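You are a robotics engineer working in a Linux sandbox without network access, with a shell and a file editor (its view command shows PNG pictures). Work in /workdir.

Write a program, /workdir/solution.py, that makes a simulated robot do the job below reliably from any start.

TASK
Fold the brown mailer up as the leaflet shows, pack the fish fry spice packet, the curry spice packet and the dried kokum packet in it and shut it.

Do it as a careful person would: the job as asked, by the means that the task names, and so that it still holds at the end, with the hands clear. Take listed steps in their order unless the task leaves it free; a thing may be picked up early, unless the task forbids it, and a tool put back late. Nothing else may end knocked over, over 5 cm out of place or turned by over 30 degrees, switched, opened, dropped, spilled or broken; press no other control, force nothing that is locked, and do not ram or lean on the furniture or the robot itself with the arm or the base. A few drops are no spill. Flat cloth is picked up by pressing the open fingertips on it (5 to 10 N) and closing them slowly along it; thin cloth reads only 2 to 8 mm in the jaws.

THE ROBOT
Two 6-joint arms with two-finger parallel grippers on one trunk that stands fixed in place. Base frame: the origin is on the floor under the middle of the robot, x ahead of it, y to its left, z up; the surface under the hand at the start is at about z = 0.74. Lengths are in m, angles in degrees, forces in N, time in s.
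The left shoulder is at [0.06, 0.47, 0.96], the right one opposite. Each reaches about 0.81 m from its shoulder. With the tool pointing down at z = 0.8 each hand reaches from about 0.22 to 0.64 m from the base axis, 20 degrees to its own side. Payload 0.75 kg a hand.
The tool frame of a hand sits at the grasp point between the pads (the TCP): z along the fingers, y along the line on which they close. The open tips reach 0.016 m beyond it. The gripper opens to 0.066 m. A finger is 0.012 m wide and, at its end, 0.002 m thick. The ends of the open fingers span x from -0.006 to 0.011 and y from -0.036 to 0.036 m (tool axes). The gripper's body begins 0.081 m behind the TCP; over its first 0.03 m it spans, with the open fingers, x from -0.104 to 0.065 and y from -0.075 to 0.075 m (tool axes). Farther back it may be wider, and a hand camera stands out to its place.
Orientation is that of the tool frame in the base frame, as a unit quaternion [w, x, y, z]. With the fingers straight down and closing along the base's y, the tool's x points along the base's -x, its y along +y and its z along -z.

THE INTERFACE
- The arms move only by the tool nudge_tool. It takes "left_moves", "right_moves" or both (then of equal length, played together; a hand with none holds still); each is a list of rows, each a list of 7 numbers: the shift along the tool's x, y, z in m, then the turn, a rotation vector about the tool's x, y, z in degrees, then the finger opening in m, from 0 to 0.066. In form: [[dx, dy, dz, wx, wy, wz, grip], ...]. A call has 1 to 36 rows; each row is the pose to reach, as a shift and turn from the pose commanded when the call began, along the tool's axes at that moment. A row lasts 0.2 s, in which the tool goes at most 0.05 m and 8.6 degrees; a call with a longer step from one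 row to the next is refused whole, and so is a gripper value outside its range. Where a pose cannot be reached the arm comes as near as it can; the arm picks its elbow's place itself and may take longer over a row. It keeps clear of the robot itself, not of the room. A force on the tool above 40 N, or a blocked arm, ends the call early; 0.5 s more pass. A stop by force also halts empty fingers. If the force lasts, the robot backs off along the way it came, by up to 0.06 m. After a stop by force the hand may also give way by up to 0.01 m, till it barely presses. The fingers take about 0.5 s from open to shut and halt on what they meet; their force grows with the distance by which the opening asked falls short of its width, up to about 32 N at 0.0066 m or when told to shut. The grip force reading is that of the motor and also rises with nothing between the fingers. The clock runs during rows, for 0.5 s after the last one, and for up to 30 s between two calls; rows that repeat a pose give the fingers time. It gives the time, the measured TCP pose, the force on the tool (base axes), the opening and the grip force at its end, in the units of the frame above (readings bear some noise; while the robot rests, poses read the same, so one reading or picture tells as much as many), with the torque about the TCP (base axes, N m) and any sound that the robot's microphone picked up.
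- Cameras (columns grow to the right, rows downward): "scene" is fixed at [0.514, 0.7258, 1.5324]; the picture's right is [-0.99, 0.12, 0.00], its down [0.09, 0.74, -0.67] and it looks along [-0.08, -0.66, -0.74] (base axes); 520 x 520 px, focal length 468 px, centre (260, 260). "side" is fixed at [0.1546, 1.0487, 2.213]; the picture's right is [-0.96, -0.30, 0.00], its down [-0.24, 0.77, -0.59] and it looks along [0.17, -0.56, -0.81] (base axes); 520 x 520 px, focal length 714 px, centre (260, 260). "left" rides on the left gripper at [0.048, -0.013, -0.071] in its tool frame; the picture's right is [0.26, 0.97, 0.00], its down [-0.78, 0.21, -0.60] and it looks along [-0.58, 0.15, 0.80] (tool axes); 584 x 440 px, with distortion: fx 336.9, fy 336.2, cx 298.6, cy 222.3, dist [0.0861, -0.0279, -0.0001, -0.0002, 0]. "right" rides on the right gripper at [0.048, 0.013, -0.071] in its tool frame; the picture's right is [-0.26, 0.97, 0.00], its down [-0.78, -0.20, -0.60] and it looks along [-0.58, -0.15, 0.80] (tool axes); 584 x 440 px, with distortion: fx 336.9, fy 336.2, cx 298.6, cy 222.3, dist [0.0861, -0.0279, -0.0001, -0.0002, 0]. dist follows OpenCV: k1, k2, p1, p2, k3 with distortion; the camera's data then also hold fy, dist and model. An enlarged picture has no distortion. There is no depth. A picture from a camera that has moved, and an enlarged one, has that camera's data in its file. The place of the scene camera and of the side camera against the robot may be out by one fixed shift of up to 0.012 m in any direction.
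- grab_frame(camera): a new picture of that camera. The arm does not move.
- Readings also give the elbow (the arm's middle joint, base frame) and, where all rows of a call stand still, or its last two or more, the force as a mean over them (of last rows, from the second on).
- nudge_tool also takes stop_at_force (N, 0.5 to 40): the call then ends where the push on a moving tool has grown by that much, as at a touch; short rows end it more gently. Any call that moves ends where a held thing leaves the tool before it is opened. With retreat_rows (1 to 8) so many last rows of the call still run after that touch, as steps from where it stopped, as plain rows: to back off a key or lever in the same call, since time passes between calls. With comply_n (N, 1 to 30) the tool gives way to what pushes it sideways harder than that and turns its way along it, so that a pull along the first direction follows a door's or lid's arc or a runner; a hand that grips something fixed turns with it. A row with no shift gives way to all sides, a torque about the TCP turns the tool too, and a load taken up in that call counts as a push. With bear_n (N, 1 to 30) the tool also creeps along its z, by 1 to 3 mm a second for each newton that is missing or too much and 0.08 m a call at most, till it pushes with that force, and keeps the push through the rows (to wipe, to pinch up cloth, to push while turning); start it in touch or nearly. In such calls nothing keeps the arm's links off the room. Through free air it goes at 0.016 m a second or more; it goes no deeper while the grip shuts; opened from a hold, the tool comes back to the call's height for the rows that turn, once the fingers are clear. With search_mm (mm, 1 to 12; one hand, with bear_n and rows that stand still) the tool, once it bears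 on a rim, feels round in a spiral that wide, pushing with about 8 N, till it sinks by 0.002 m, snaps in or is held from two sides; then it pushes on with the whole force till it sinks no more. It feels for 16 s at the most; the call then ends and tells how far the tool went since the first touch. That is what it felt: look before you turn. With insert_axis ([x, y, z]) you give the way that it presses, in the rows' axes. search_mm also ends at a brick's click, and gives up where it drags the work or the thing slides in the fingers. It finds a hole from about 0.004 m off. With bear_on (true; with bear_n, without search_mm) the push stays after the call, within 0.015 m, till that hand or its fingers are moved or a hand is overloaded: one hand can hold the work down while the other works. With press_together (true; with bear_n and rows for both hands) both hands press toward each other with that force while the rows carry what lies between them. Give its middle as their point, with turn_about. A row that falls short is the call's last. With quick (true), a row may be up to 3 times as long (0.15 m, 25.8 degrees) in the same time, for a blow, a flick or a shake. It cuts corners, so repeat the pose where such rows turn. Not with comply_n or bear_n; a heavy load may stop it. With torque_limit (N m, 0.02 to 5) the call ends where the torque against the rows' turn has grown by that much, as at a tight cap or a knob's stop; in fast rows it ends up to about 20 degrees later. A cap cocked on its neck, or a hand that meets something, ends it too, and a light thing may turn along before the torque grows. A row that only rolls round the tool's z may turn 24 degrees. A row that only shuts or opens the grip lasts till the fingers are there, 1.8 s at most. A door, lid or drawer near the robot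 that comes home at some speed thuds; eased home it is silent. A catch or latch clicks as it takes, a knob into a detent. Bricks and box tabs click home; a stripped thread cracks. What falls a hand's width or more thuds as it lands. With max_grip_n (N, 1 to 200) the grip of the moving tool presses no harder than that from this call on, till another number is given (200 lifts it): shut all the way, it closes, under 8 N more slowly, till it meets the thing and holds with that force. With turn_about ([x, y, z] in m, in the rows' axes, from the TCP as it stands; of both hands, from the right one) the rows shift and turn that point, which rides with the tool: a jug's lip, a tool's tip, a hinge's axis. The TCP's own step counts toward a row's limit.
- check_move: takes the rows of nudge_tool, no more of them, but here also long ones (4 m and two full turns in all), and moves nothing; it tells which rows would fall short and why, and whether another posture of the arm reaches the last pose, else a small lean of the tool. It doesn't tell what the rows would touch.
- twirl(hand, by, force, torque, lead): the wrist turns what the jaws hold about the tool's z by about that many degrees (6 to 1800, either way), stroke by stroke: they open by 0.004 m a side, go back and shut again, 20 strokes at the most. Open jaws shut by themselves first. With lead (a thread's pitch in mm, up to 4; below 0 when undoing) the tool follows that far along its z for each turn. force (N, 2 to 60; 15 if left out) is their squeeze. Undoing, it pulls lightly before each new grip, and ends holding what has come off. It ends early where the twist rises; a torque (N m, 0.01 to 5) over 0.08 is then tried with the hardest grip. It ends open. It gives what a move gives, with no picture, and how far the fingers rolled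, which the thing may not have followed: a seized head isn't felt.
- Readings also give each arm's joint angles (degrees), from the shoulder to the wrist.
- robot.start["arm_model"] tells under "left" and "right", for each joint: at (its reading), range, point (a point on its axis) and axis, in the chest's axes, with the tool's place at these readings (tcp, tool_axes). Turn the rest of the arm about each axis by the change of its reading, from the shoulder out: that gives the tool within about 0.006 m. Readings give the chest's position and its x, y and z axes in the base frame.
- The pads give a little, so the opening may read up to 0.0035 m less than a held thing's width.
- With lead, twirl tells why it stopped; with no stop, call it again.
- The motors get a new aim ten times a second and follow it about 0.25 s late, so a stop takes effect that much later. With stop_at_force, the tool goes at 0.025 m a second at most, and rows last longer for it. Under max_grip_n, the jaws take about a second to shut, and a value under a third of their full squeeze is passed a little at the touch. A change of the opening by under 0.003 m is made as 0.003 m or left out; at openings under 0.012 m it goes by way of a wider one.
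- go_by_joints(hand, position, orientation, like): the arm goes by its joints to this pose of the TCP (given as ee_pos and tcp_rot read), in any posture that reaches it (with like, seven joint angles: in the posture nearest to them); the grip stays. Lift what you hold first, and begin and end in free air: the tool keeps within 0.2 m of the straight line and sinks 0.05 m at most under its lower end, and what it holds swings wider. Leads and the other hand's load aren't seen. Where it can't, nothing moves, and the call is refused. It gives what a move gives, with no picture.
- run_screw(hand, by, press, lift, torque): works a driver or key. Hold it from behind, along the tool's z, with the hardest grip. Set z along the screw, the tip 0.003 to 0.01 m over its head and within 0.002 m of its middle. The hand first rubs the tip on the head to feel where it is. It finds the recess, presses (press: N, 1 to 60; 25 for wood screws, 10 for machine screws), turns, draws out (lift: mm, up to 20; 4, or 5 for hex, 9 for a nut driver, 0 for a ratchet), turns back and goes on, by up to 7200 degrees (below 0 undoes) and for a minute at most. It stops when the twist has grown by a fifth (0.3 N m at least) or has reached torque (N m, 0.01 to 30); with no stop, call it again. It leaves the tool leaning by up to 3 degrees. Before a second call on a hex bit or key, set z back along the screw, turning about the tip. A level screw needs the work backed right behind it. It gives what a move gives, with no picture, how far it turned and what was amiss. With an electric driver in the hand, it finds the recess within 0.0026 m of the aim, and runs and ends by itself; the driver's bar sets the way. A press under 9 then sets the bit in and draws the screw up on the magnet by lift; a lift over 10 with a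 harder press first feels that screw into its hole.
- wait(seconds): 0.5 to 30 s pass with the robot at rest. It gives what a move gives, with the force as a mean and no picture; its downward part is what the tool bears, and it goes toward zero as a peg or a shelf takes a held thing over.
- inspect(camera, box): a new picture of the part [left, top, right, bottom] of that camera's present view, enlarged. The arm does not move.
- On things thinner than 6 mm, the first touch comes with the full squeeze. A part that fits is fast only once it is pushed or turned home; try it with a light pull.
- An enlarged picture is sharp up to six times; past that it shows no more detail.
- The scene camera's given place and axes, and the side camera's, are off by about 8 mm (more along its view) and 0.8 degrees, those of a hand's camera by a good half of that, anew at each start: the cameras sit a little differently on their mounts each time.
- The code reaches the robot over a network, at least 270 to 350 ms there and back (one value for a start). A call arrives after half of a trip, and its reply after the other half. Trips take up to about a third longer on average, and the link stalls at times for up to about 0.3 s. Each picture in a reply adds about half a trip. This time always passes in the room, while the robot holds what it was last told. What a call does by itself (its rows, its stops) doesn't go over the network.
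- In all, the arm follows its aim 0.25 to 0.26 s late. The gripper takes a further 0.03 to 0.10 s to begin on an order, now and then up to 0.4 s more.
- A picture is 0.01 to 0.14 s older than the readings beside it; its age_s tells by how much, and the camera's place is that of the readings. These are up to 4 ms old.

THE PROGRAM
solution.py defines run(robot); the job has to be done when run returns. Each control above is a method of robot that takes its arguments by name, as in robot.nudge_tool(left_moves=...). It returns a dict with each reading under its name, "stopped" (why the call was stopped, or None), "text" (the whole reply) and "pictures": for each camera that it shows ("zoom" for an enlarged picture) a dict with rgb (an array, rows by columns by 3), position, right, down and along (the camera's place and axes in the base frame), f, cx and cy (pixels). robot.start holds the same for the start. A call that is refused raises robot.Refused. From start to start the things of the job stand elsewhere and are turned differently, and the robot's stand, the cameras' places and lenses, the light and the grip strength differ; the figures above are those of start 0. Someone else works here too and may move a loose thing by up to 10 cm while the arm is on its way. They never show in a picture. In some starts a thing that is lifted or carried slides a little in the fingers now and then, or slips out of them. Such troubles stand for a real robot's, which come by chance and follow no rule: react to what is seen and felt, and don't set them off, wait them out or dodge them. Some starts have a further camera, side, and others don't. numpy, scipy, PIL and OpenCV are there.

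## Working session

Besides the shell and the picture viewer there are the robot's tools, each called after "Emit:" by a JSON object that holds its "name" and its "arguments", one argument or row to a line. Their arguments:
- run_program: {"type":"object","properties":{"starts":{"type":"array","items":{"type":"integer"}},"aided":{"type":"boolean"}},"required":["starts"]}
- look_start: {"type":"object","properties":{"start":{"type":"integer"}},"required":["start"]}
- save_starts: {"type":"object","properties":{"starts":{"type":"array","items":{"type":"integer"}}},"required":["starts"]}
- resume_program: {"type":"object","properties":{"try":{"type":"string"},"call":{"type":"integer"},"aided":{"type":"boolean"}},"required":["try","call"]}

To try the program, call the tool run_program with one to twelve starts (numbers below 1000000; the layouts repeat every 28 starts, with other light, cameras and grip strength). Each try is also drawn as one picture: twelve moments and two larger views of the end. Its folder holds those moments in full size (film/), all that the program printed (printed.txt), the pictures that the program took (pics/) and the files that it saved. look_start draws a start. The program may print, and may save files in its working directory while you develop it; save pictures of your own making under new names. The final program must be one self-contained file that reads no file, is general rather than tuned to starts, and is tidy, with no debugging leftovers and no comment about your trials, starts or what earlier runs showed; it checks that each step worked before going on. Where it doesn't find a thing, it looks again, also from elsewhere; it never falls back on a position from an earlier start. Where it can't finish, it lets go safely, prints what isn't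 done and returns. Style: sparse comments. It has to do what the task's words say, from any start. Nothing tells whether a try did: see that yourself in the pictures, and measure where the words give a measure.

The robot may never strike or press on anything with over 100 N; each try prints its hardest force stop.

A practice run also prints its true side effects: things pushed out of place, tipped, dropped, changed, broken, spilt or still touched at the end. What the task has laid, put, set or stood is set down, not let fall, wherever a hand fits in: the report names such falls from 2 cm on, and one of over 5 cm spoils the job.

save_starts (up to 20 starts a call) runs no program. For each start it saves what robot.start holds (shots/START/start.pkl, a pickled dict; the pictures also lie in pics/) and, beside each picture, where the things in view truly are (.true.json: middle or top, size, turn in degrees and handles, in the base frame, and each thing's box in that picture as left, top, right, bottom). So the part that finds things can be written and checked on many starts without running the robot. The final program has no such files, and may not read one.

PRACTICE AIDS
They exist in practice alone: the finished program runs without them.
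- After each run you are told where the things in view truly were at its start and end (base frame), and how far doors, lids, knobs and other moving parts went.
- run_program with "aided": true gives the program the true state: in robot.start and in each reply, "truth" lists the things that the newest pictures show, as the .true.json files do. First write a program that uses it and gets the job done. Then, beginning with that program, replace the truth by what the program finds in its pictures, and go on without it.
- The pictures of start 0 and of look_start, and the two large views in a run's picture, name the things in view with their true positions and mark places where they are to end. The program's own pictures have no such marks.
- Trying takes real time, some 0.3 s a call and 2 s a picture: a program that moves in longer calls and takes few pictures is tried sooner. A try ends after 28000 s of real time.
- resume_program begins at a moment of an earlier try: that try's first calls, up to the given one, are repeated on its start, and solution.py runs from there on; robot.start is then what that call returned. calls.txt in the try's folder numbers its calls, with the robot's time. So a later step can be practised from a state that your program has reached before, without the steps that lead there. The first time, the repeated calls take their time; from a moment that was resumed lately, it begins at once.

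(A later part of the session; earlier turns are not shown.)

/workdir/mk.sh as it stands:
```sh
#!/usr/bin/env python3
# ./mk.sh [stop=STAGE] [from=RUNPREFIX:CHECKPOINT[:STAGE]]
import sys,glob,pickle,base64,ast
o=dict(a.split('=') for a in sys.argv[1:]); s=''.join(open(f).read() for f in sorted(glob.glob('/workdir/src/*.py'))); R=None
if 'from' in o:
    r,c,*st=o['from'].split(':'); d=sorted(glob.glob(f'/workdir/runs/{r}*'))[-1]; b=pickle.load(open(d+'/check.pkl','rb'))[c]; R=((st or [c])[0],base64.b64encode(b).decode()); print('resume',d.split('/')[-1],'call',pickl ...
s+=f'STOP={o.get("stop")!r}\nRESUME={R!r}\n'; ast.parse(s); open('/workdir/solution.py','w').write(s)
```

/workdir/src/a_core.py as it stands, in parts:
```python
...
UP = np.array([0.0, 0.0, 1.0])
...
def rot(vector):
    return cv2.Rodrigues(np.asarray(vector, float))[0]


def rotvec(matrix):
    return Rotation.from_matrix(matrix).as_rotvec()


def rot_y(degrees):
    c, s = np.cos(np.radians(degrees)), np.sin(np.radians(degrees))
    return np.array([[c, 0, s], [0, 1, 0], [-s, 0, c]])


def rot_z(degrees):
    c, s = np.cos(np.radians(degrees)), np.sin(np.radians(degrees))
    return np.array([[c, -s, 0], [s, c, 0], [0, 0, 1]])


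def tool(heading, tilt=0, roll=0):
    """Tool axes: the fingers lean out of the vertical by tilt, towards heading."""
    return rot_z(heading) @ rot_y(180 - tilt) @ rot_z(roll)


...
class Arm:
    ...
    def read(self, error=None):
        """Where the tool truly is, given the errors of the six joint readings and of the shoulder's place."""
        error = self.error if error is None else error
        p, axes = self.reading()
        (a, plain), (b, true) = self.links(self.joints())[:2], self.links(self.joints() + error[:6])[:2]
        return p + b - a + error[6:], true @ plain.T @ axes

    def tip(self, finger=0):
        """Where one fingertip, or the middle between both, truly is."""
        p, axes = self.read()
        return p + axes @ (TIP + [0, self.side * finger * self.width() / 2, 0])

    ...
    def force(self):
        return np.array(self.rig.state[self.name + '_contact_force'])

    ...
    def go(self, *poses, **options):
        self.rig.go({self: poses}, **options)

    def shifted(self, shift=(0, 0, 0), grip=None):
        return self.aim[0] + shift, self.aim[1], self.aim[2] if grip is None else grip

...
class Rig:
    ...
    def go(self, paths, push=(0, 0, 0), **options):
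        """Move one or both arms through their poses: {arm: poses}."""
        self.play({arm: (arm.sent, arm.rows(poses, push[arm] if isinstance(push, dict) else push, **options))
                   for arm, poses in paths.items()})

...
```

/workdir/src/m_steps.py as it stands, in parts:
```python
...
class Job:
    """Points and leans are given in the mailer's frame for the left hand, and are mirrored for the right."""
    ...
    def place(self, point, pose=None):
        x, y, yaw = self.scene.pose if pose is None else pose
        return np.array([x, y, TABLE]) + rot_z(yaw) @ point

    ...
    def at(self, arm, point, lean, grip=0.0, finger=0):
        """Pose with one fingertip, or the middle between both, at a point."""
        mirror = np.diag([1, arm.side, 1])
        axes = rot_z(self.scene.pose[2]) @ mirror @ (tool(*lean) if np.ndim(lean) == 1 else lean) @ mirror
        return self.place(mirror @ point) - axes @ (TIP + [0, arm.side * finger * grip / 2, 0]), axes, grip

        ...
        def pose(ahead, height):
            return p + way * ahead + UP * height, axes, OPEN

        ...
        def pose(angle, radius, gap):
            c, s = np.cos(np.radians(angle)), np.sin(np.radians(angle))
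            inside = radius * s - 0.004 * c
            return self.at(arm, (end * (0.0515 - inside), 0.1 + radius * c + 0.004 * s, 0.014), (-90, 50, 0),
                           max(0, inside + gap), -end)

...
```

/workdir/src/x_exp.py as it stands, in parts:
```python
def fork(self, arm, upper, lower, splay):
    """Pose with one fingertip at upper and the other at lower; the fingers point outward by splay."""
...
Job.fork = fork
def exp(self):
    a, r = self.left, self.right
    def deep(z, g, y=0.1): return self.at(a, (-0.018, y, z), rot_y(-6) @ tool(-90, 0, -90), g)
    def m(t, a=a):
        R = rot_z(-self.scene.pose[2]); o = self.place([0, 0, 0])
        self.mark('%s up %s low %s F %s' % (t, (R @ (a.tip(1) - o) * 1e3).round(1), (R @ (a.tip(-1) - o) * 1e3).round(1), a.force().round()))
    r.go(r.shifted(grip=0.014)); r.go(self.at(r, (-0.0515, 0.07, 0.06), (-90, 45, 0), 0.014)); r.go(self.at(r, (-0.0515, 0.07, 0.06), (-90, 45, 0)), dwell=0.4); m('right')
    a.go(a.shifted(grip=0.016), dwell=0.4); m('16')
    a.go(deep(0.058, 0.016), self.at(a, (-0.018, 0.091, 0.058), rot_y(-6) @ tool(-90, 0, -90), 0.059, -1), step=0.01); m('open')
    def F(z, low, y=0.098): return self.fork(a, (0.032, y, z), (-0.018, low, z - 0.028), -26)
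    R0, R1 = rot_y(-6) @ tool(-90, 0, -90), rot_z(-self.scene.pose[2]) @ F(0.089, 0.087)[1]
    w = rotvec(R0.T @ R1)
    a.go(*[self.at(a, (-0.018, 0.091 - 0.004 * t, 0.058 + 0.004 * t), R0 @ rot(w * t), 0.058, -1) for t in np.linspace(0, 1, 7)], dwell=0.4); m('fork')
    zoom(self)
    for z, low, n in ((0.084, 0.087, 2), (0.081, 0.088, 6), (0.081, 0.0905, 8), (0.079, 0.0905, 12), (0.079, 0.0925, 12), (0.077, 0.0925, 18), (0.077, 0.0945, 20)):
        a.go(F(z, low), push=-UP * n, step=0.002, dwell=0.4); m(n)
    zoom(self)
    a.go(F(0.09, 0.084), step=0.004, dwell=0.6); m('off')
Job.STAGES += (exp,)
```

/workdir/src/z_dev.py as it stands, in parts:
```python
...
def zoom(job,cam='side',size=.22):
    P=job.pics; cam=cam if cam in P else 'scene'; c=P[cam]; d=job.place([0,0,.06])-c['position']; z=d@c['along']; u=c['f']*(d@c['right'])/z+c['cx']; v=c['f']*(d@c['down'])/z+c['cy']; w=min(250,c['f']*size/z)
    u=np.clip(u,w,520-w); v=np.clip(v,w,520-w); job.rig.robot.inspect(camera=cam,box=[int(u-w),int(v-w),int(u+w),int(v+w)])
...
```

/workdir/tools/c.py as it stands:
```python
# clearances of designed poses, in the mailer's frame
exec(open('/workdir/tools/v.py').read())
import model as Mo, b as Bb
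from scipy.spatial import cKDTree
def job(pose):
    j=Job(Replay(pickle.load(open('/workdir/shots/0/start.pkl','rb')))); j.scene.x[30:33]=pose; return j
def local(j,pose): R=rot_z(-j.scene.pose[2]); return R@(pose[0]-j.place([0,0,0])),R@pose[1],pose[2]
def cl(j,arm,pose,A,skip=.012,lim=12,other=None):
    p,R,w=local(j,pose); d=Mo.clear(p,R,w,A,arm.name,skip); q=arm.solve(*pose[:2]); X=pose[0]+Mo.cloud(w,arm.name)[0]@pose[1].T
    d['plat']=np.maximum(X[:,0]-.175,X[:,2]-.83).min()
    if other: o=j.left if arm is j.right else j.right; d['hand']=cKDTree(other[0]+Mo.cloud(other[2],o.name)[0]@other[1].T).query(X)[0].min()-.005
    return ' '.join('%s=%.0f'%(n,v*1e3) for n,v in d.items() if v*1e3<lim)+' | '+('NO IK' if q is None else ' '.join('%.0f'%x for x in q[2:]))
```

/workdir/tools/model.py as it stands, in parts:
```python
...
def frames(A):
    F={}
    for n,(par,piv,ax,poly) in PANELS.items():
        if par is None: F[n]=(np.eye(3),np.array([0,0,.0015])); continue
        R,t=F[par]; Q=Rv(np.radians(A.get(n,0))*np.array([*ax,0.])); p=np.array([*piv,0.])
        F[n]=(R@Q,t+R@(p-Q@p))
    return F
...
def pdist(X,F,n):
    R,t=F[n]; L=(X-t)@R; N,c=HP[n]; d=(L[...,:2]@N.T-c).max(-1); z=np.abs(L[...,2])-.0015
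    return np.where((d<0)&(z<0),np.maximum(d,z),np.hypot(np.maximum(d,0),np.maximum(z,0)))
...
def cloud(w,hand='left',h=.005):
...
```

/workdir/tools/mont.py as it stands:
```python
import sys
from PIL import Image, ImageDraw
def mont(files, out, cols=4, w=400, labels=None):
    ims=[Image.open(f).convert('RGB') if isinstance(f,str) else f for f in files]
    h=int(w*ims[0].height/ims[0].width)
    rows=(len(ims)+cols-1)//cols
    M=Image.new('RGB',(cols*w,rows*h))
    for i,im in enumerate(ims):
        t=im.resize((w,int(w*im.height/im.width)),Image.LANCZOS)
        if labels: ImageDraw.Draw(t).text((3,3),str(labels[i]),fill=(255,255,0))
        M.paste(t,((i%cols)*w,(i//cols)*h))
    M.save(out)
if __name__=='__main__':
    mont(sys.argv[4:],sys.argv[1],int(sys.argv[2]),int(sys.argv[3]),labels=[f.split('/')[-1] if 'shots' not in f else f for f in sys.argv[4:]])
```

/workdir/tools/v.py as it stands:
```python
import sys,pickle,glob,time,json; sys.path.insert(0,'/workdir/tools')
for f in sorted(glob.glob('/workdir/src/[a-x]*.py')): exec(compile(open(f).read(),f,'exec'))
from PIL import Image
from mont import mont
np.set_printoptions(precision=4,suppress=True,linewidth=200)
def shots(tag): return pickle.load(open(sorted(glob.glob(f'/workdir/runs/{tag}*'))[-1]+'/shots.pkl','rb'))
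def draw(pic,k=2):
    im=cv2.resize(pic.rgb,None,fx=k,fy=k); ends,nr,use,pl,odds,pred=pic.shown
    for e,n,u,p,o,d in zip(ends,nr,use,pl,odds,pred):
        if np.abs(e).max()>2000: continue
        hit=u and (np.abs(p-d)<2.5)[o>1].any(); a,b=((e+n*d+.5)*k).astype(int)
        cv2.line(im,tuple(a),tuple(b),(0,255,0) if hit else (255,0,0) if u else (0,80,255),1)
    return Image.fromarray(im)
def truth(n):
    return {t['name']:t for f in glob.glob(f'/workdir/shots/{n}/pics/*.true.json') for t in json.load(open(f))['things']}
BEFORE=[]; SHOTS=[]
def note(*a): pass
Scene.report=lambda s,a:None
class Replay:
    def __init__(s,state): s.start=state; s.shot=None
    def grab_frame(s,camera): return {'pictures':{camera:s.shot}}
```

```bash
cd /workdir && ./nt | sed 's/lwing=.*//; s/rbe=.*//'; ./lg | grep -v '^##' | grep -i -E 'sound|click|heard|stopped'; ls runs/051*/pics
```

```text
== 051_start23
156 278s >> exp
159 right up [-16. 105.7 28.8] low [-16. 97.7 28.9] F [-5. 1. 18.] | 398 239 0 -10/0 back=81 front=90 lbe=90 lfe=90 lin=120 lout=90 ltop=60 
160 16 up [-17.9 109. 24.1] low [-18. 92.7 24.1] F [2. -2. 2.] | 398 239 0 -10/0 back=81 front=90 lbe=90 lfe=90 lin=119 lout=90 ltop=55 
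161 open up [-19.5 145.8 57.8] low [-19.7 86. 58.3] F [3. -3. -3.] | 398 243 4 -9/2 back=81 front=89 lbe=89 lfe=90 lin=115 lout=89 ltop=39 
162 fork up [31.2 95. 89.9] low [-19.6 84.2 61.5] F [. -3. 2.] | 398 242 5 -10/3 back=81 front=88 lbe=89 lfe=90 lid=-32 lin=110 lout=89 ltop=48 
164 2 up [31.4 93.6 83.3] low [-19.5 82.9 54.9] F [-1. -2. 3.] | 397 242 3 -9/3 back=81 front=88 lbe=89 lfe=90 lid=-32 lin=110 lout=89 ltop=48 
165 6 up [29.5 94.6 78.] low [-21.4 84.4 50.2] F [. -2. 4.] | 396 241 2 -9/2 back=81 front=88 lbe=89 lfe=90 lid=-32 lin=113 lout=89 ltop=48 
166 8 up [28.6 94.6 76.1] low [-22.7 86.8 48.2] F [. -2. 2.] | 392 242 2 -8/2 back=81 front=88 lbe=89 lfe=90 lid=-32 lin=117 lout=90 ltop=48 
167 12 up [28. 94.8 73.4] low [-23. 87.1 45.6] F [1. -2. 4.] | 391 242 2 -8/1 back=81 front=88 lbe=90 lfe=90 lid=-32 lin=118 lout=90 ltop=48 
168 12 up [27.9 94.1 73.1] low [-23.5 87.9 45.1] F [2. -4. 2.] | 390 243 2 -8/1 back=81 front=88 lbe=90 lfe=90 lid=-32 lin=119 lout=90 ltop=48 
169 18 up [26.6 94.3 68.4] low [-24.1 88.3 41.] F [3. -3. 9.] | 388 243 3 -7/2 back=81 front=88 lbe=90 lfe=90 lid=-32 lin=120 lout=90 ltop=49 
170 20 up [25.5 94.4 66.] low [-25.6 89.4 38.7] F [4. -4. 5.] | 385 245 3 -7/2 back=81 front=88 lbe=90 lfe=90 lid=-32 lin=121 lout=90 ltop=49 
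172 off up [31.1 94.2 91.1] low [-19.1 80.7 62.9] F [. -1. -2.] | 395 240 3 -9/2 back=81 front=88 lbe=89 lfe=90 lid=-32 lin=97 lout=87 ltop=41 
172 304s >> end
195_zoom.json
195_zoom.png
202_zoom.json
202_zoom.png
211_zoom.json
211_zoom.png
```

```bash
cd /workdir && python3 -c "
from PIL import Image
import glob
F=sorted(glob.glob('runs/051*/pics/*zoom.png'))[1:]
I=[Image.open(f).resize((600,600)) for f in F]
m=Image.new('RGB',(600*len(I),600))
for i,x in enumerate(I): m.paste(x,(600*i,0))
m.save('view/m1.png')"
```

```text
(no output)
```

View /workdir/view/m1.png

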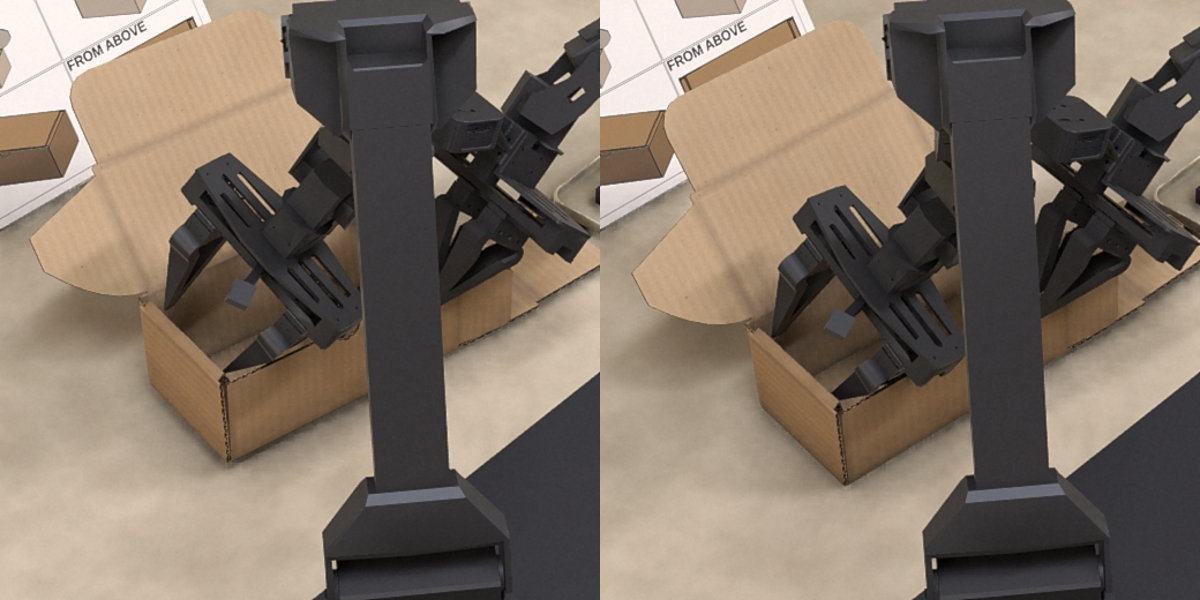

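```bash
cd /workdir && cat > /tmp/t.py <<'E'
exec(open('/workdir/tools/c.py').read())
j=job((0.398,0.239,-10)); a,r=j.left,j.right
A=dict(back=81,front=90,lid=-32,lbe=90,lfe=90,lout=90,ltop=60,lin=120)
H=j.at(r,(-0.0515,0.04,0.056),(-90,45,0))
for name,X,al,roll in(('front',0.03,15,-90),('front',0.035,20,-90),('back',-0.036,-35,-90),('back',-0.036,-38,-90),('front twisted',0.036,35,90)):
  for z in (0.02,0.012):
    R=rot_y(-al)@tool(-90,0,roll); P=j.at(a,(X,0.1,z),R,0.011); p,R,w=local(j,P)
    C,S=Mo.cloud(w); Xs=p+C@R.T; F=Mo.frames(A); d=Mo.pdist(Xs,F,'ltop'); d[S<0.1]=9; i=d.argmin()
    print(name,al,z,cl(j,a,P,A,other=H,lim=15,skip=0.1),C[i].round(3),Xs[i].round(3))
E
python3 /tmp/t.py; python3 -c "
from PIL import Image
im=Image.open('/workdir/runs/051_start23/pics/195_zoom.png'); print(im.size); im.save('/workdir/view/m1.png')"
```

```text
front 15 0.02 front=13 lid=14 lout=13 ltop=9 lin=10 lwing=14 | 119 -8 22 18 [ 0.065 -0.004 -0.071] [-0.053  0.096  0.088]
front 15 0.012 front=5 lid=9 lfe=7 lout=5 ltop=4 lin=4 lwing=9 | 119 -8 21 18 [ 0.065 -0.004 -0.071] [-0.053  0.096  0.08 ]
front 20 0.02 front=5 lfe=8 lout=6 ltop=4 lin=4 | 122 -15 15 25 [ 0.065 -0.004 -0.071] [-0.053  0.096  0.08 ]
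front 20 0.012 front=0 lfe=2 lout=0 ltop=1 lin=3 | 122 -17 14 27 [ 0.055  0.005 -0.071] [-0.044  0.105  0.076]
back -35 0.02 back=12 lid=-1 lbe=9 lout=9 ltop=5 lin=5 lwing=-1 | 90 5 82 6 [-0.025  0.    -0.081] [0.042 0.1   0.084]
back -35 0.012 back=13 lid=-1 lbe=1 lout=1 ltop=-1 lin=1 lwing=-1 | 90 5 81 6 [-0.025  0.    -0.081] [0.042 0.1   0.076]
back -38 0.02 lid=-1 lbe=5 lout=5 ltop=1 lin=1 lwing=-1 | 87 5 86 6 [-0.025  0.    -0.081] [0.046 0.1   0.079]
back -38 0.012 back=11 lid=-1 tuck=11 lbe=-1 lout=0 ltop=3 lin=1 lwing=-1 | 87 5 85 6 [-0.025  0.    -0.081] [0.046 0.1   0.071]
front twisted 35 0.02 front=11 lfe=11 lout=9 ltop=5 lin=5 | 134 -145 14 -23 [-0.025  0.    -0.081] [-0.042  0.1    0.084]
front twisted 35 0.012 front=7 lfe=3 lout=1 ltop=-1 lin=1 | 133 -148 15 -20 [-0.025  0.    -0.081] [-0.042  0.1    0.076]
(520, 520)
```

View /workdir/view/m1.png

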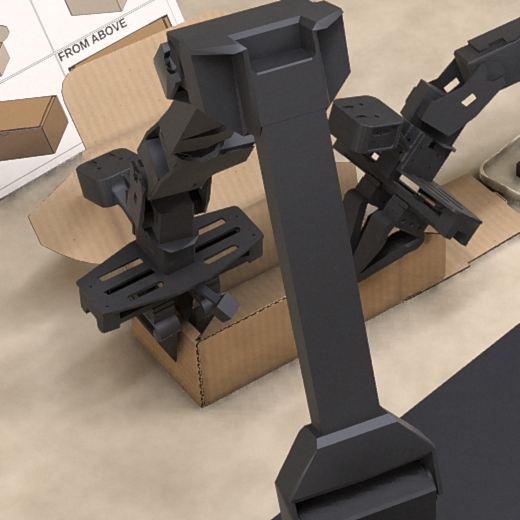

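```bash
cd /workdir && python3 - <<'E'
s=open('src/x_exp.py').read()
s=s[:s.index('def exp')]+'''def exp(self):
    a, r = self.left, self.right
    def deep(z, g, y=0.1): return self.at(a, (-0.018, y, z), rot_y(-6) @ tool(-90, 0, -90), g)
    def m(t, a=a):
        R = rot_z(-self.scene.pose[2]); o = self.place([0, 0, 0])
        self.mark('%s up %s low %s F %s' % (t, (R @ (a.tip(1) - o) * 1e3).round(1), (R @ (a.tip(-1) - o) * 1e3).round(1), a.force().round()))
    r.go(r.shifted(grip=0.014)); H = self.at(r, (-0.0515, 0.075, 0.06), (-90, 45, 0)); r.go((*H[:2], 0.014)); r.go(H, dwell=0.4); r.go(H, push=-UP * 10); m('right')
    a.go(a.shifted(grip=0.016), dwell=0.4); m('16')
    a.go(self.at(a, (-0.018, 0.088, 0.026), rot_y(-6) @ tool(-90, 0, -90), 0.02, -1), self.at(a, (-0.018, 0.089, 0.06), rot_y(-6) @ tool(-90, 0, -90), 0.05, -1), step=0.01); m('open')
    def F(z, low, y=0.103): return self.fork(a, (0.034, y, z), (-0.008, low, z - 0.022), -26)
    R0, R1 = rot_y(-6) @ tool(-90, 0, -90), rot_z(-self.scene.pose[2]) @ F(0.089, 0.088)[1]
    w = rotvec(R0.T @ R1)
    a.go(*[self.at(a, (-0.018 + 0.01 * t, 0.089 - 0.001 * t, 0.06 + 0.008 * t), R0 @ rot(w * t), 0.05, -1) for t in np.linspace(0, 1, 7)], dwell=0.4); m('fork')
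    zoom(self, size=0.1)
    for z, low, n, y in ((0.084, 0.089, 2, 0.103), (0.081, 0.090, 6, 0.102), (0.080, 0.091, 10, 0.101), (0.079, 0.093, 14, 0.1), (0.078, 0.095, 18, 0.1), (0.077, 0.097, 20, 0.1)):
        a.go(F(z, low, y), push=-UP * n, step=0.002, dwell=0.4); m(n)
    zoom(self, size=0.1)
    a.go(F(0.09, 0.084), step=0.004, dwell=0.6); m('off')
Job.STAGES += (exp,)
'''
open('src/x_exp.py','w').write(s)
E
./mk.sh from=032:end:exp
```

```text
resume 032_start23 call 156
```

Emit:
{"name": "resume_program", "arguments": {
  "try": "032_start23",
  "call": 156,
  "aided": true
}}

```text
start 23: the program ran to its end; ended at 304 s after 16 calls; force stops 0; side effects: spice mailer front is still touched; spice mailer left inner is still touched; picture: runs/052_start23/film.png
truly, at the start (base frame, m): brown mailer middle [0.397, 0.313, 0.741], turned -111.0 degrees; fish fry spice packet middle [0.327, -0.259, 0.752], turned 6.0 degrees; brown mailer inside top [0.4, 0.312, 0.743], turned -111.0 degrees; curry spice packet middle [0.322, -0.164, 0.752], turned -1.0 degrees; dried kokum packet middle [0.317, -0.069, 0.752], turned 5.0 degrees; narrow parcel tray middle [0.322, -0.164, 0.745], turned 3.0 degrees; brown mailer right front ear middle [0.272, 0.23, 0.741], turned to -0.0 degrees (shut 90.0, open 0.0); brown mailer right outer wall middle [0.347, 0.183, 0.741], turned to -0.0 degrees (shut 90.0, open 0.0); brown mailer right inner wall middle [0.319, 0.109, 0.741], turned to 0.0 degrees (shut 90.0, open 0.0); brown mailer front wall middle [0.315, 0.345, 0.741], turned to -0.0 degrees (shut 90.0, open 0.0); brown mailer right wall top middle [0.332, 0.145, 0.741], turned to 0.0 degrees (shut 90.0, open 0.0); brown mailer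 right back ear middle [0.434, 0.168, 0.741], turned to 0.0 degrees (shut 90.0, open 0.0); brown mailer back wall middle [0.479, 0.282, 0.741], turned to -0.0 degrees (shut 90.0, open 0.0); brown mailer left front ear middle [0.359, 0.459, 0.741], turned to -0.0 degrees (shut 90.0, open 0.0); brown mailer right lid wing middle [0.516, 0.141, 0.741], turned to 0.0 degrees (shut 90.0, open 0.0); brown mailer left outer wall middle [0.446, 0.444, 0.741], turned to -0.0 degrees (shut 90.0, open 0.0)
truly, at the end (base frame, m): brown mailer middle [0.396, 0.24, 0.742], turned -98.0 degrees; fish fry spice packet middle [0.324, -0.267, 0.752], turned 5.0 degrees; brown mailer inside top [0.4, 0.24, 0.743], turned -98.0 degrees; curry spice packet middle [0.32, -0.172, 0.752], turned -2.0 degrees; dried kokum packet middle [0.317, -0.077, 0.752], turned 4.0 degrees; brown mailer left inner wall middle [0.406, 0.315, 0.802], turned to 79.6 degrees (shut 90.0, open 0.0); brown mailer left wall top middle [0.411, 0.348, 0.817], turned to 45.3 degrees (shut 90.0, open 0.0); brown mailer right front ear middle [0.325, 0.127, 0.776], turned to -3.4 degrees (shut 90.0, open 0.0); brown mailer left back ear middle [0.444, 0.335, 0.78], turned to 88.1 degrees (shut 90.0, open 0.0); brown mailer left outer wall middle [0.411, 0.346, 0.778], turned to 84.2 degrees (shut 90.0, open 0.0); brown mailer left front ear middle [0.381, 0.344, 0.777], turned to 89.4 degrees (shut 90.0, open 0.0); brown mailer left lid wing middle [0.509, 0.344, 0.849], turned to -2.7 degrees (shut 90.0, open 0.0); brown mailer front wall middle [0.344, 0.248, 0.778], turned to 89.0 degrees (shut 90.0, open 0.0); brown mailer right outer wall middle [0.376, 0.102, 0.742], turned to 0.2 degrees (shut 90.0, open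 0.0); brown mailer back wall middle [0.453, 0.232, 0.778], turned to 80.7 degrees (shut 90.0, open 0.0); brown mailer lid middle [0.491, 0.227, 0.851], turned to -32.4 degrees (shut 90.0, open 0.0)
truly, parts that move: brown mailer right front ear turns from 90 (shut) to 0 (open) degrees: -0 at the start, -3.4 to -0 on the way, -3.4 at the end; brown mailer right outer wall turns from 90 (shut) to 0 (open) degrees: -0 at the start, -0 to 0.2 on the way, 0.2 at the end; brown mailer right inner wall turns from 90 (shut) to 0 (open) degrees: 0 at the start, 0 to 0 on the way, 0 at the end; brown mailer front wall turns from 90 (shut) to 0 (open) degrees: -0 at the start, -0 to 90.1 on the way, 89 at the end; brown mailer right wall top turns from 90 (shut) to 0 (open) degrees: 0 at the start, 0 to 0.7 on the way, 0.7 at the end; brown mailer right back ear turns from 90 (shut) to 0 (open) degrees: 0 at the start, -17.9 to 0 on the way, -17.9 at the end; brown mailer back wall turns from 90 (shut) to 0 (open) degrees: -0 at the start, -0 to 81 on the way, 80.7 at the end; brown mailer left front ear turns from 90 (shut) to 0 (open) degrees: -0 at the start, -0 to 89.9 on the way, 89.4 at the end
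```

```bash
cd /workdir && ./nt | sed 's/lwing=.*//; s/rbe=.*//'; ./lg | grep -v '^##' | grep -i -E 'sound|click|heard|stopped'; cat > zm <<'E'
#!/usr/bin/env python3
# ./zm [runprefix] [first] [last]: zoom pictures of a run side by side
import sys,glob
from PIL import Image
a=sys.argv[1:]; d=sorted(glob.glob('/workdir/runs/'+(a[0] if a and a[0]!='l' else '')+'*'))[-1]
F=sorted(glob.glob(d+'/pics/*zoom.png')); F=F[int(a[1]) if len(a)>1 else -2:int(a[2]) if len(a)>2 else None]
w=min(520,1400//min(len(F),4)); n=min(len(F),4); m=Image.new('RGB',(w*n,w*((len(F)+n-1)//n)))
for i,f in enumerate(F): m.paste(Image.open(f).resize((w,w)),(w*(i%n),w*(i//n)))
m.save('/workdir/view/m1.png'); print(len(F))
E
chmod +x zm; ./zm
```

```text
== 052_start23
156 278s >> exp
160 right up [-15.9 105.4 28.8] low [-15.9 97.4 28.9] F [-2. 2. 16.] | 398 239 -1 -10/0 back=81 front=90 lbe=90 lfe=90 lin=119 lout=90 ltop=60 
161 16 up [-17.8 109.2 24.7] low [-17.8 92.9 24.7] F [1. -1. 1.] | 398 238 0 -10/0 back=81 front=90 lbe=90 lfe=90 lin=120 lout=90 ltop=56 
162 open up [-19.4 134.9 60.5] low [-19.9 84.3 60.7] F [-1. -3. -3.] | 398 238 0 -10/0 front=90 lbe=89 lfe=90 lin=103 lout=88 ltop=39 
163 fork up [33.1 99. 90.3] low [-9.7 83.9 67.9] F [-1. -2. 3.] | 398 238 -1 -10/0 back=81 front=90 lbe=88 lfe=90 lid=-32 lin=94 lout=86 ltop=38 
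165 2 up [32.6 98.5 83.7] low [-9.8 84.6 61.4] F [1. -1. 3.] | 398 238 0 -10/0 back=81 front=90 lbe=89 lfe=90 lid=-32 lin=108 lout=89 ltop=44 
166 6 up [31.8 97.7 78.9] low [-11.5 85.2 56.8] F [-1. -2. 4.] | 398 238 -1 -10/0 back=81 front=90 lbe=89 lfe=90 lid=-32 lin=112 lout=89 ltop=48 
167 10 up [31.6 96.7 77.9] low [-9.8 86.8 56.4] F [-2. -2. 10.] | 398 238 -1 -10/0 back=81 front=90 lbe=89 lfe=90 lid=-32 lin=109 lout=89 ltop=57 
168 14 up [31.4 95.3 75.9] low [-10.9 88.1 53.8] F [-. -2. 13.] | 398 238 -1 -10/0 back=81 front=89 lbe=89 lfe=89 lid=-32 lin=96 lout=89 ltop=76 
169 18 up [31.5 94.9 75.8] low [-11. 88.1 53.2] F [-2. -3. 19.] | 398 238 -1 -10/0 back=81 front=89 lbe=89 lfe=89 lid=-32 lin=96 lout=89 ltop=76 
170 20 up [26.2 90.2 65.7] low [-15.3 87.5 45.1] F [2. -5. 8.] | 398 239 0 -10/0 back=81 front=89 lbe=89 lfe=89 lin=105 lout=90 ltop=69 
172 off up [32.4 101.5 90.6] low [-8.2 83.3 69.3] F [-1. -. -2.] | 396 240 0 -8/0 back=81 front=89 lbe=88 lfe=89 lid=-32 lin=80 lout=84 ltop=45 
172 304s >> end
2
```

```bash
cd /workdir && python3 - <<'E'
s=open('src/x_exp.py').read()
s=s.replace("((0.084, 0.089, 2, 0.103), (0.081, 0.090, 6, 0.102), (0.080, 0.091, 10, 0.101), (0.079, 0.093, 14, 0.1), (0.078, 0.095, 18, 0.1), (0.077, 0.097, 20, 0.1))",
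"((0.084, 0.092, 2, 0.105), (0.081, 0.094, 6, 0.105), (0.080, 0.096, 10, 0.105), (0.079, 0.098, 13, 0.105), (0.079, 0.1, 13, 0.105), (0.079, 0.102, 13, 0.105), (0.079, 0.104, 13, 0.105), (0.078, 0.104, 19, 0.105))")
open('src/x_exp.py','w').write(s)
E
./mk.sh from=032:end:exp
```

```text
resume 032_start23 call 156
```

Emit:
{"name": "resume_program", "arguments": {
  "try": "032_start23",
  "call": 156,
  "aided": true
}}

```text
start 23: the program ran to its end; ended at 307 s after 18 calls; force stops 0; side effects: spice mailer front is still touched; picture: runs/053_start23/film.png
truly, at the start (base frame, m): brown mailer middle [0.397, 0.313, 0.741], turned -111.0 degrees; fish fry spice packet middle [0.327, -0.259, 0.752], turned 6.0 degrees; brown mailer inside top [0.4, 0.312, 0.743], turned -111.0 degrees; curry spice packet middle [0.322, -0.164, 0.752], turned -1.0 degrees; dried kokum packet middle [0.317, -0.069, 0.752], turned 5.0 degrees; narrow parcel tray middle [0.322, -0.164, 0.745], turned 3.0 degrees; brown mailer right front ear middle [0.272, 0.23, 0.741], turned to -0.0 degrees (shut 90.0, open 0.0); brown mailer right outer wall middle [0.347, 0.183, 0.741], turned to -0.0 degrees (shut 90.0, open 0.0); brown mailer right inner wall middle [0.319, 0.109, 0.741], turned to 0.0 degrees (shut 90.0, open 0.0); brown mailer front wall middle [0.315, 0.345, 0.741], turned to -0.0 degrees (shut 90.0, open 0.0); brown mailer right wall top middle [0.332, 0.145, 0.741], turned to 0.0 degrees (shut 90.0, open 0.0); brown mailer right back ear middle [0.434, 0.168, 0.741], turned to 0.0 degrees (shut 90.0, open 0.0); brown mailer back wall middle [0.479, 0.282, 0.741], turned to -0.0 degrees (shut 90.0, open 0.0); brown mailer left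 front ear middle [0.359, 0.459, 0.741], turned to -0.0 degrees (shut 90.0, open 0.0); brown mailer right lid wing middle [0.516, 0.141, 0.741], turned to 0.0 degrees (shut 90.0, open 0.0); brown mailer left outer wall middle [0.446, 0.444, 0.741], turned to -0.0 degrees (shut 90.0, open 0.0)
truly, at the end (base frame, m): brown mailer middle [0.398, 0.238, 0.742], turned -99.0 degrees; fish fry spice packet middle [0.324, -0.267, 0.752], turned 5.0 degrees; brown mailer inside top [0.402, 0.238, 0.743], turned -99.0 degrees; curry spice packet middle [0.32, -0.172, 0.752], turned -2.0 degrees; dried kokum packet middle [0.317, -0.077, 0.752], turned 4.0 degrees; brown mailer left wall top middle [0.414, 0.337, 0.815], turned to 81.0 degrees (shut 90.0, open 0.0); brown mailer right front ear middle [0.325, 0.126, 0.776], turned to -3.4 degrees (shut 90.0, open 0.0); brown mailer left inner wall middle [0.413, 0.333, 0.78], turned to 98.3 degrees (shut 90.0, open 0.0); brown mailer left outer wall middle [0.415, 0.34, 0.778], turned to 89.7 degrees (shut 90.0, open 0.0); brown mailer left back ear middle [0.443, 0.332, 0.777], turned to 89.5 degrees (shut 90.0, open 0.0); brown mailer left front ear middle [0.385, 0.342, 0.777], turned to 89.5 degrees (shut 90.0, open 0.0); brown mailer left lid wing middle [0.498, 0.342, 0.854], turned to -2.7 degrees (shut 90.0, open 0.0); brown mailer front wall middle [0.346, 0.247, 0.778], turned to 89.3 degrees (shut 90.0, open 0.0); brown mailer right outer wall middle [0.375, 0.1, 0.742], turned to 0.2 degrees (shut 90.0, open 0.0); brown mailer back wall middle [0.45, 0.23, 0.778], turned to 88.2 degrees (shut 90.0, open 0.0); brown mailer lid middle [0.478, 0.225, 0.856], turned to -32.5 degrees (shut 90.0, open 0.0)
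truly, parts that move: brown mailer right front ear turns from 90 (shut) to 0 (open) degrees: -0 at the start, -3.4 to -0 on the way, -3.4 at the end; brown mailer right outer wall turns from 90 (shut) to 0 (open) degrees: -0 at the start, -0 to 0.2 on the way, 0.2 at the end; brown mailer right inner wall turns from 90 (shut) to 0 (open) degrees: 0 at the start, 0 to 0 on the way, 0 at the end; brown mailer front wall turns from 90 (shut) to 0 (open) degrees: -0 at the start, -0 to 90.1 on the way, 89.3 at the end; brown mailer right wall top turns from 90 (shut) to 0 (open) degrees: 0 at the start, 0 to 0.7 on the way, 0.7 at the end; brown mailer right back ear turns from 90 (shut) to 0 (open) degrees: 0 at the start, -17.9 to 0 on the way, -17.9 at the end; brown mailer back wall turns from 90 (shut) to 0 (open) degrees: -0 at the start, -0 to 88.2 on the way, 88.2 at the end; brown mailer left front ear turns from 90 (shut) to 0 (open) degrees: -0 at the start, -0 to 89.9 on the way, 89.5 at the end
```

```bash
cd /workdir && ./nt | sed 's/lwing=.*//; s/rbe=.*//'; ./lg | grep -v '^##' | grep -i -E 'sound|click|heard|stopped'; ./zm
```

```text
== 053_start23
156 278s >> exp
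160 right up [-16.1 105.1 28.8] low [-16.1 97.1 28.9] F [-2. 1. 16.] | 398 238 -1 -10/0 back=81 front=90 lbe=90 lfe=90 lin=119 lout=90 ltop=60 
161 16 up [-17.8 109. 24.5] low [-17.9 92.7 24.5] F [2. -2. 2.] | 398 238 0 -10/0 back=81 front=90 lbe=90 lfe=90 lin=119 lout=90 ltop=56 
162 open up [-19. 134.7 59.9] low [-19.4 84.1 60.2] F [-1. -1. -1.] | 398 238 0 -10/0 front=90 lbe=89 lfe=90 lin=103 lout=88 ltop=39 
163 fork up [32.6 98.5 90.2] low [-9.9 83.7 68.] F [-1. -2. 1.] | 398 238 -1 -10/0 back=81 front=90 lbe=88 lfe=90 lid=-32 lin=94 lout=86 ltop=38 
165 2 up [33.2 97.5 84.6] low [-9.9 84.6 62.3] F [-. -3. 4.] | 398 238 -1 -10/0 back=81 front=89 lbe=89 lfe=90 lid=-32 lin=109 lout=89 ltop=42 
166 6 up [32.3 98.3 79.6] low [-11.4 86.9 56.8] F [-1. -3. 6.] | 398 238 -1 -10/0 back=81 front=89 lbe=89 lfe=90 lid=-32 lin=119 lout=90 ltop=47 
167 10 up [32.1 97.4 78.5] low [-9.9 88.6 56.4] F [-1. -4. 11.] | 398 238 -1 -10/0 back=81 front=89 lbe=90 lfe=90 lid=-32 lin=114 lout=90 ltop=59 
168 13 up [32. 96.6 77.2] low [-10.4 89.7 55.] F [-1. -4. 12.] | 398 238 -1 -10/0 back=81 front=89 lbe=90 lfe=90 lid=-32 lin=108 lout=90 ltop=69 
169 13 up [30.9 95. 77.] low [-11.5 89.8 54.5] F [2. -8. 5.] | 398 238 -1 -10/0 back=81 front=89 lbe=90 lfe=90 lid=-32 lin=108 lout=90 ltop=69 
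170 13 up [28.6 92.5 75.2] low [-13.8 90.1 53.3] F [. -6. 1.] | 398 238 -1 -10/0 back=81 front=89 lbe=90 lfe=90 lin=110 lout=90 ltop=69 
171 13 up [28.7 91.8 74.7] low [-14. 90.7 52.7] F [. -8. 3.] | 398 238 -1 -10/0 back=81 front=89 lbe=90 lfe=90 lin=111 lout=90 ltop=69 
172 19 up [28.8 91.6 73.1] low [-14.3 90.3 50.7] F [-1. -6. 14.] | 398 238 -1 -10/0 back=81 front=89 lbe=90 lfe=90 lin=100 lout=90 ltop=80 
174 off up [33.6 103.1 90.9] low [-7.9 83.9 69.1] F [. 1. -1.] | 398 238 0 -9/0 back=88 front=89 lbe=90 lfe=90 lid=-32 lin=98 lout=90 ltop=81 
174 306s >> end
172 304s l [416 317 814] [-8 -12 -5] F [-1 -6 14] w48.6 heard: click | 398 238 -1 -10/0 back=81 front=89 lbe=90 lfe=90 lin=100 lout=90 ltop=80 lwing=-3 rbe=-18 rfe=-3
2
```

```bash
cd /workdir && cat tools/dry.py; cat tools/v.py | head -30
```

```text
import sys,pickle,json,glob,os,numpy as np
sys.path.insert(0,'/workdir/tools')
from b import *
class Fake:
    class Refused(Exception): pass
    def __init__(s,n):
        s.start=pickle.load(open(f'/workdir/shots/{n}/start.pkl','rb'))
        s.T={t['name']:t for f in glob.glob(f'/workdir/shots/{n}/pics/*.true.json') for t in json.load(open(f))['things']}
        s.c={h:(np.array(s.start[h+'_ee_pos']),quatR(s.start[h+'_tcp_rot'])) for h in SIDE}; s.w={h:.066 for h in SIDE}; s.n=0; s.t=0; s.job=None
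    def rep(s):
        r=dict(s.start); s.n+=1; r['stopped']=None; r['clock']=s.t
        for h in SIDE:
            a=getattr(s.job,h); p,R,w=a.aim; x,y,z,k=Rot.from_matrix(R).as_quat()
            r[h+'_ee_pos']=list(p); r[h+'_tcp_rot']=[k,x,y,z]; r[h+'_width']=max(w,.002); r[h+'_joint angles']=list(np.insert(a.q,2,0))
        return r
    def nudge_tool(s,left_moves=None,right_moves=None,**k):
        m=left_moves or right_moves; s.t+=len(m)*.2+.85; assert len(m)<=36
        return s.rep()
    def go_by_joints(s,hand,**k):
        s.t+=2; a=getattr(s.job,hand); a.aim=(*a.links(a.q)[:2],a.aim[2]); return s.rep()
    def wait(s,seconds): s.t+=seconds; return s.rep()
    def grab_frame(s,camera): s.t+=.5; return {'pictures':{camera:s.start['pictures'][camera]}}
    def inspect(s,camera,box): return s.grab_frame(camera)
def dry(n,hook=None):
    os.makedirs('/tmp/dry',exist_ok=True); os.chdir('/tmp/dry'); f=Fake(n); G={}
    exec(compile(open('/workdir/solution.py').read(),'solution.py','exec'),G); G['RESUME']=None
    init=G['Job'].__init__
    def i2(s,r): init(s,r); f.job=s
    G['Job'].__init__=i2
    def look(s,arm,search=False,**k):
        f.t+=.8
        if search and not hasattr(f,'found'): f.found=1; m=f.T['brown mailer']; s.expect_pose((*m['centre'][:2],(m['yaw']+180)%180-90))
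        s.cov*=1e-4
        for a,v in k.items():
            if a in s.CREASES: s.expect(1,**{a:v[-1]})
        return True
    G['Scene'].look=look; G['print']=lambda *a,**k:print(*a,**k) if 'file' in k else None
    import model; from scipy.spatial import cKDTree
    W={}; play=G['Rig'].play
    def body(a,pose,h=.012):
        p,R,w=pose; C=model.cloud(w,a.name,h)[0]; X=p+C@R.T; q=ik(a.name,p,R)
        if q is None: return X,X
        e,wr=fk(a.name,q)[2:]; return X,np.linspace(e,wr,12)
    def play2(rig,moves,**k):
        st=[l for l in open('notes.txt') if '>>' in l][-1].split()[-1]; ln=[x.lineno for x in __import__('traceback').extract_stack() if x.name==st]
        for a,(s0,rows) in moves.items():
            o=rig.left if a is rig.right else rig.right
            for i in list(range(0,len(rows),2))+[len(rows)-1]:
                X,F=body(a,rows[i]); Y,H=body(o,moves[o][1][min(i,len(moves[o][1])-1)] if o in moves else o.aim)
                d={'platform':np.maximum(X[:,0]-.175,X[:,2]-.83).min()-.005,'hands':min(cKDTree(Y).query(X)[0].min(),cKDTree(H).query(X)[0].min()-.03,cKDTree(Y).query(F)[0].min()-.03)-.012}
                for n,v in d.items():
                    if v<0: key=(st,*ln,a.name[0],n); W[key]=min(W.get(key,0),round(v*1e3))
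        play(rig,moves,**k)
    if len(sys.argv)<4: G['Rig'].play=play2
    if hook: hook(G,f)
    G['run'](f); t=open('notes.txt').read()
    L=[l.strip() for l in open('log.txt') if l.startswith('LEAN')]
    return f,(t[t.find('FAILED'):].strip() if 'FAILED' in t else '')+(f' {len(L)}x '+max(L,key=lambda l:float(l.split()[2])) if L else '')+(f' {W}' if W else '')
if __name__=='__main__':
    K=set()
    for n in (range(28) if sys.argv[1]=='all' else map(int,sys.argv[1:])):
        f,e=dry(n)
        k=e[e.find("[('"):][:60] if 'FAILED' in e else e[4:16]
        if e and k not in K or sys.argv[1]!='all' or n==0: K.add(k); print(n,f.n,'calls %.0f s'%f.t,e)
import sys,pickle,glob,time,json; sys.path.insert(0,'/workdir/tools')
for f in sorted(glob.glob('/workdir/src/[a-x]*.py')): exec(compile(open(f).read(),f,'exec'))
from PIL import Image
from mont import mont
np.set_printoptions(precision=4,suppress=True,linewidth=200)
def shots(tag): return pickle.load(open(sorted(glob.glob(f'/workdir/runs/{tag}*'))[-1]+'/shots.pkl','rb'))
def draw(pic,k=2):
    im=cv2.resize(pic.rgb,None,fx=k,fy=k); ends,nr,use,pl,odds,pred=pic.shown
    for e,n,u,p,o,d in zip(ends,nr,use,pl,odds,pred):
        if np.abs(e).max()>2000: continue
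        hit=u and (np.abs(p-d)<2.5)[o>1].any(); a,b=((e+n*d+.5)*k).astype(int)
        cv2.line(im,tuple(a),tuple(b),(0,255,0) if hit else (255,0,0) if u else (0,80,255),1)
    return Image.fromarray(im)
def truth(n):
    return {t['name']:t for f in glob.glob(f'/workdir/shots/{n}/pics/*.true.json') for t in json.load(open(f))['things']}
BEFORE=[]; SHOTS=[]
def note(*a): pass
Scene.report=lambda s,a:None
class Replay:
    def __init__(s,state): s.start=state; s.shot=None
    def grab_frame(s,camera): return {'pictures':{camera:s.shot}}
```

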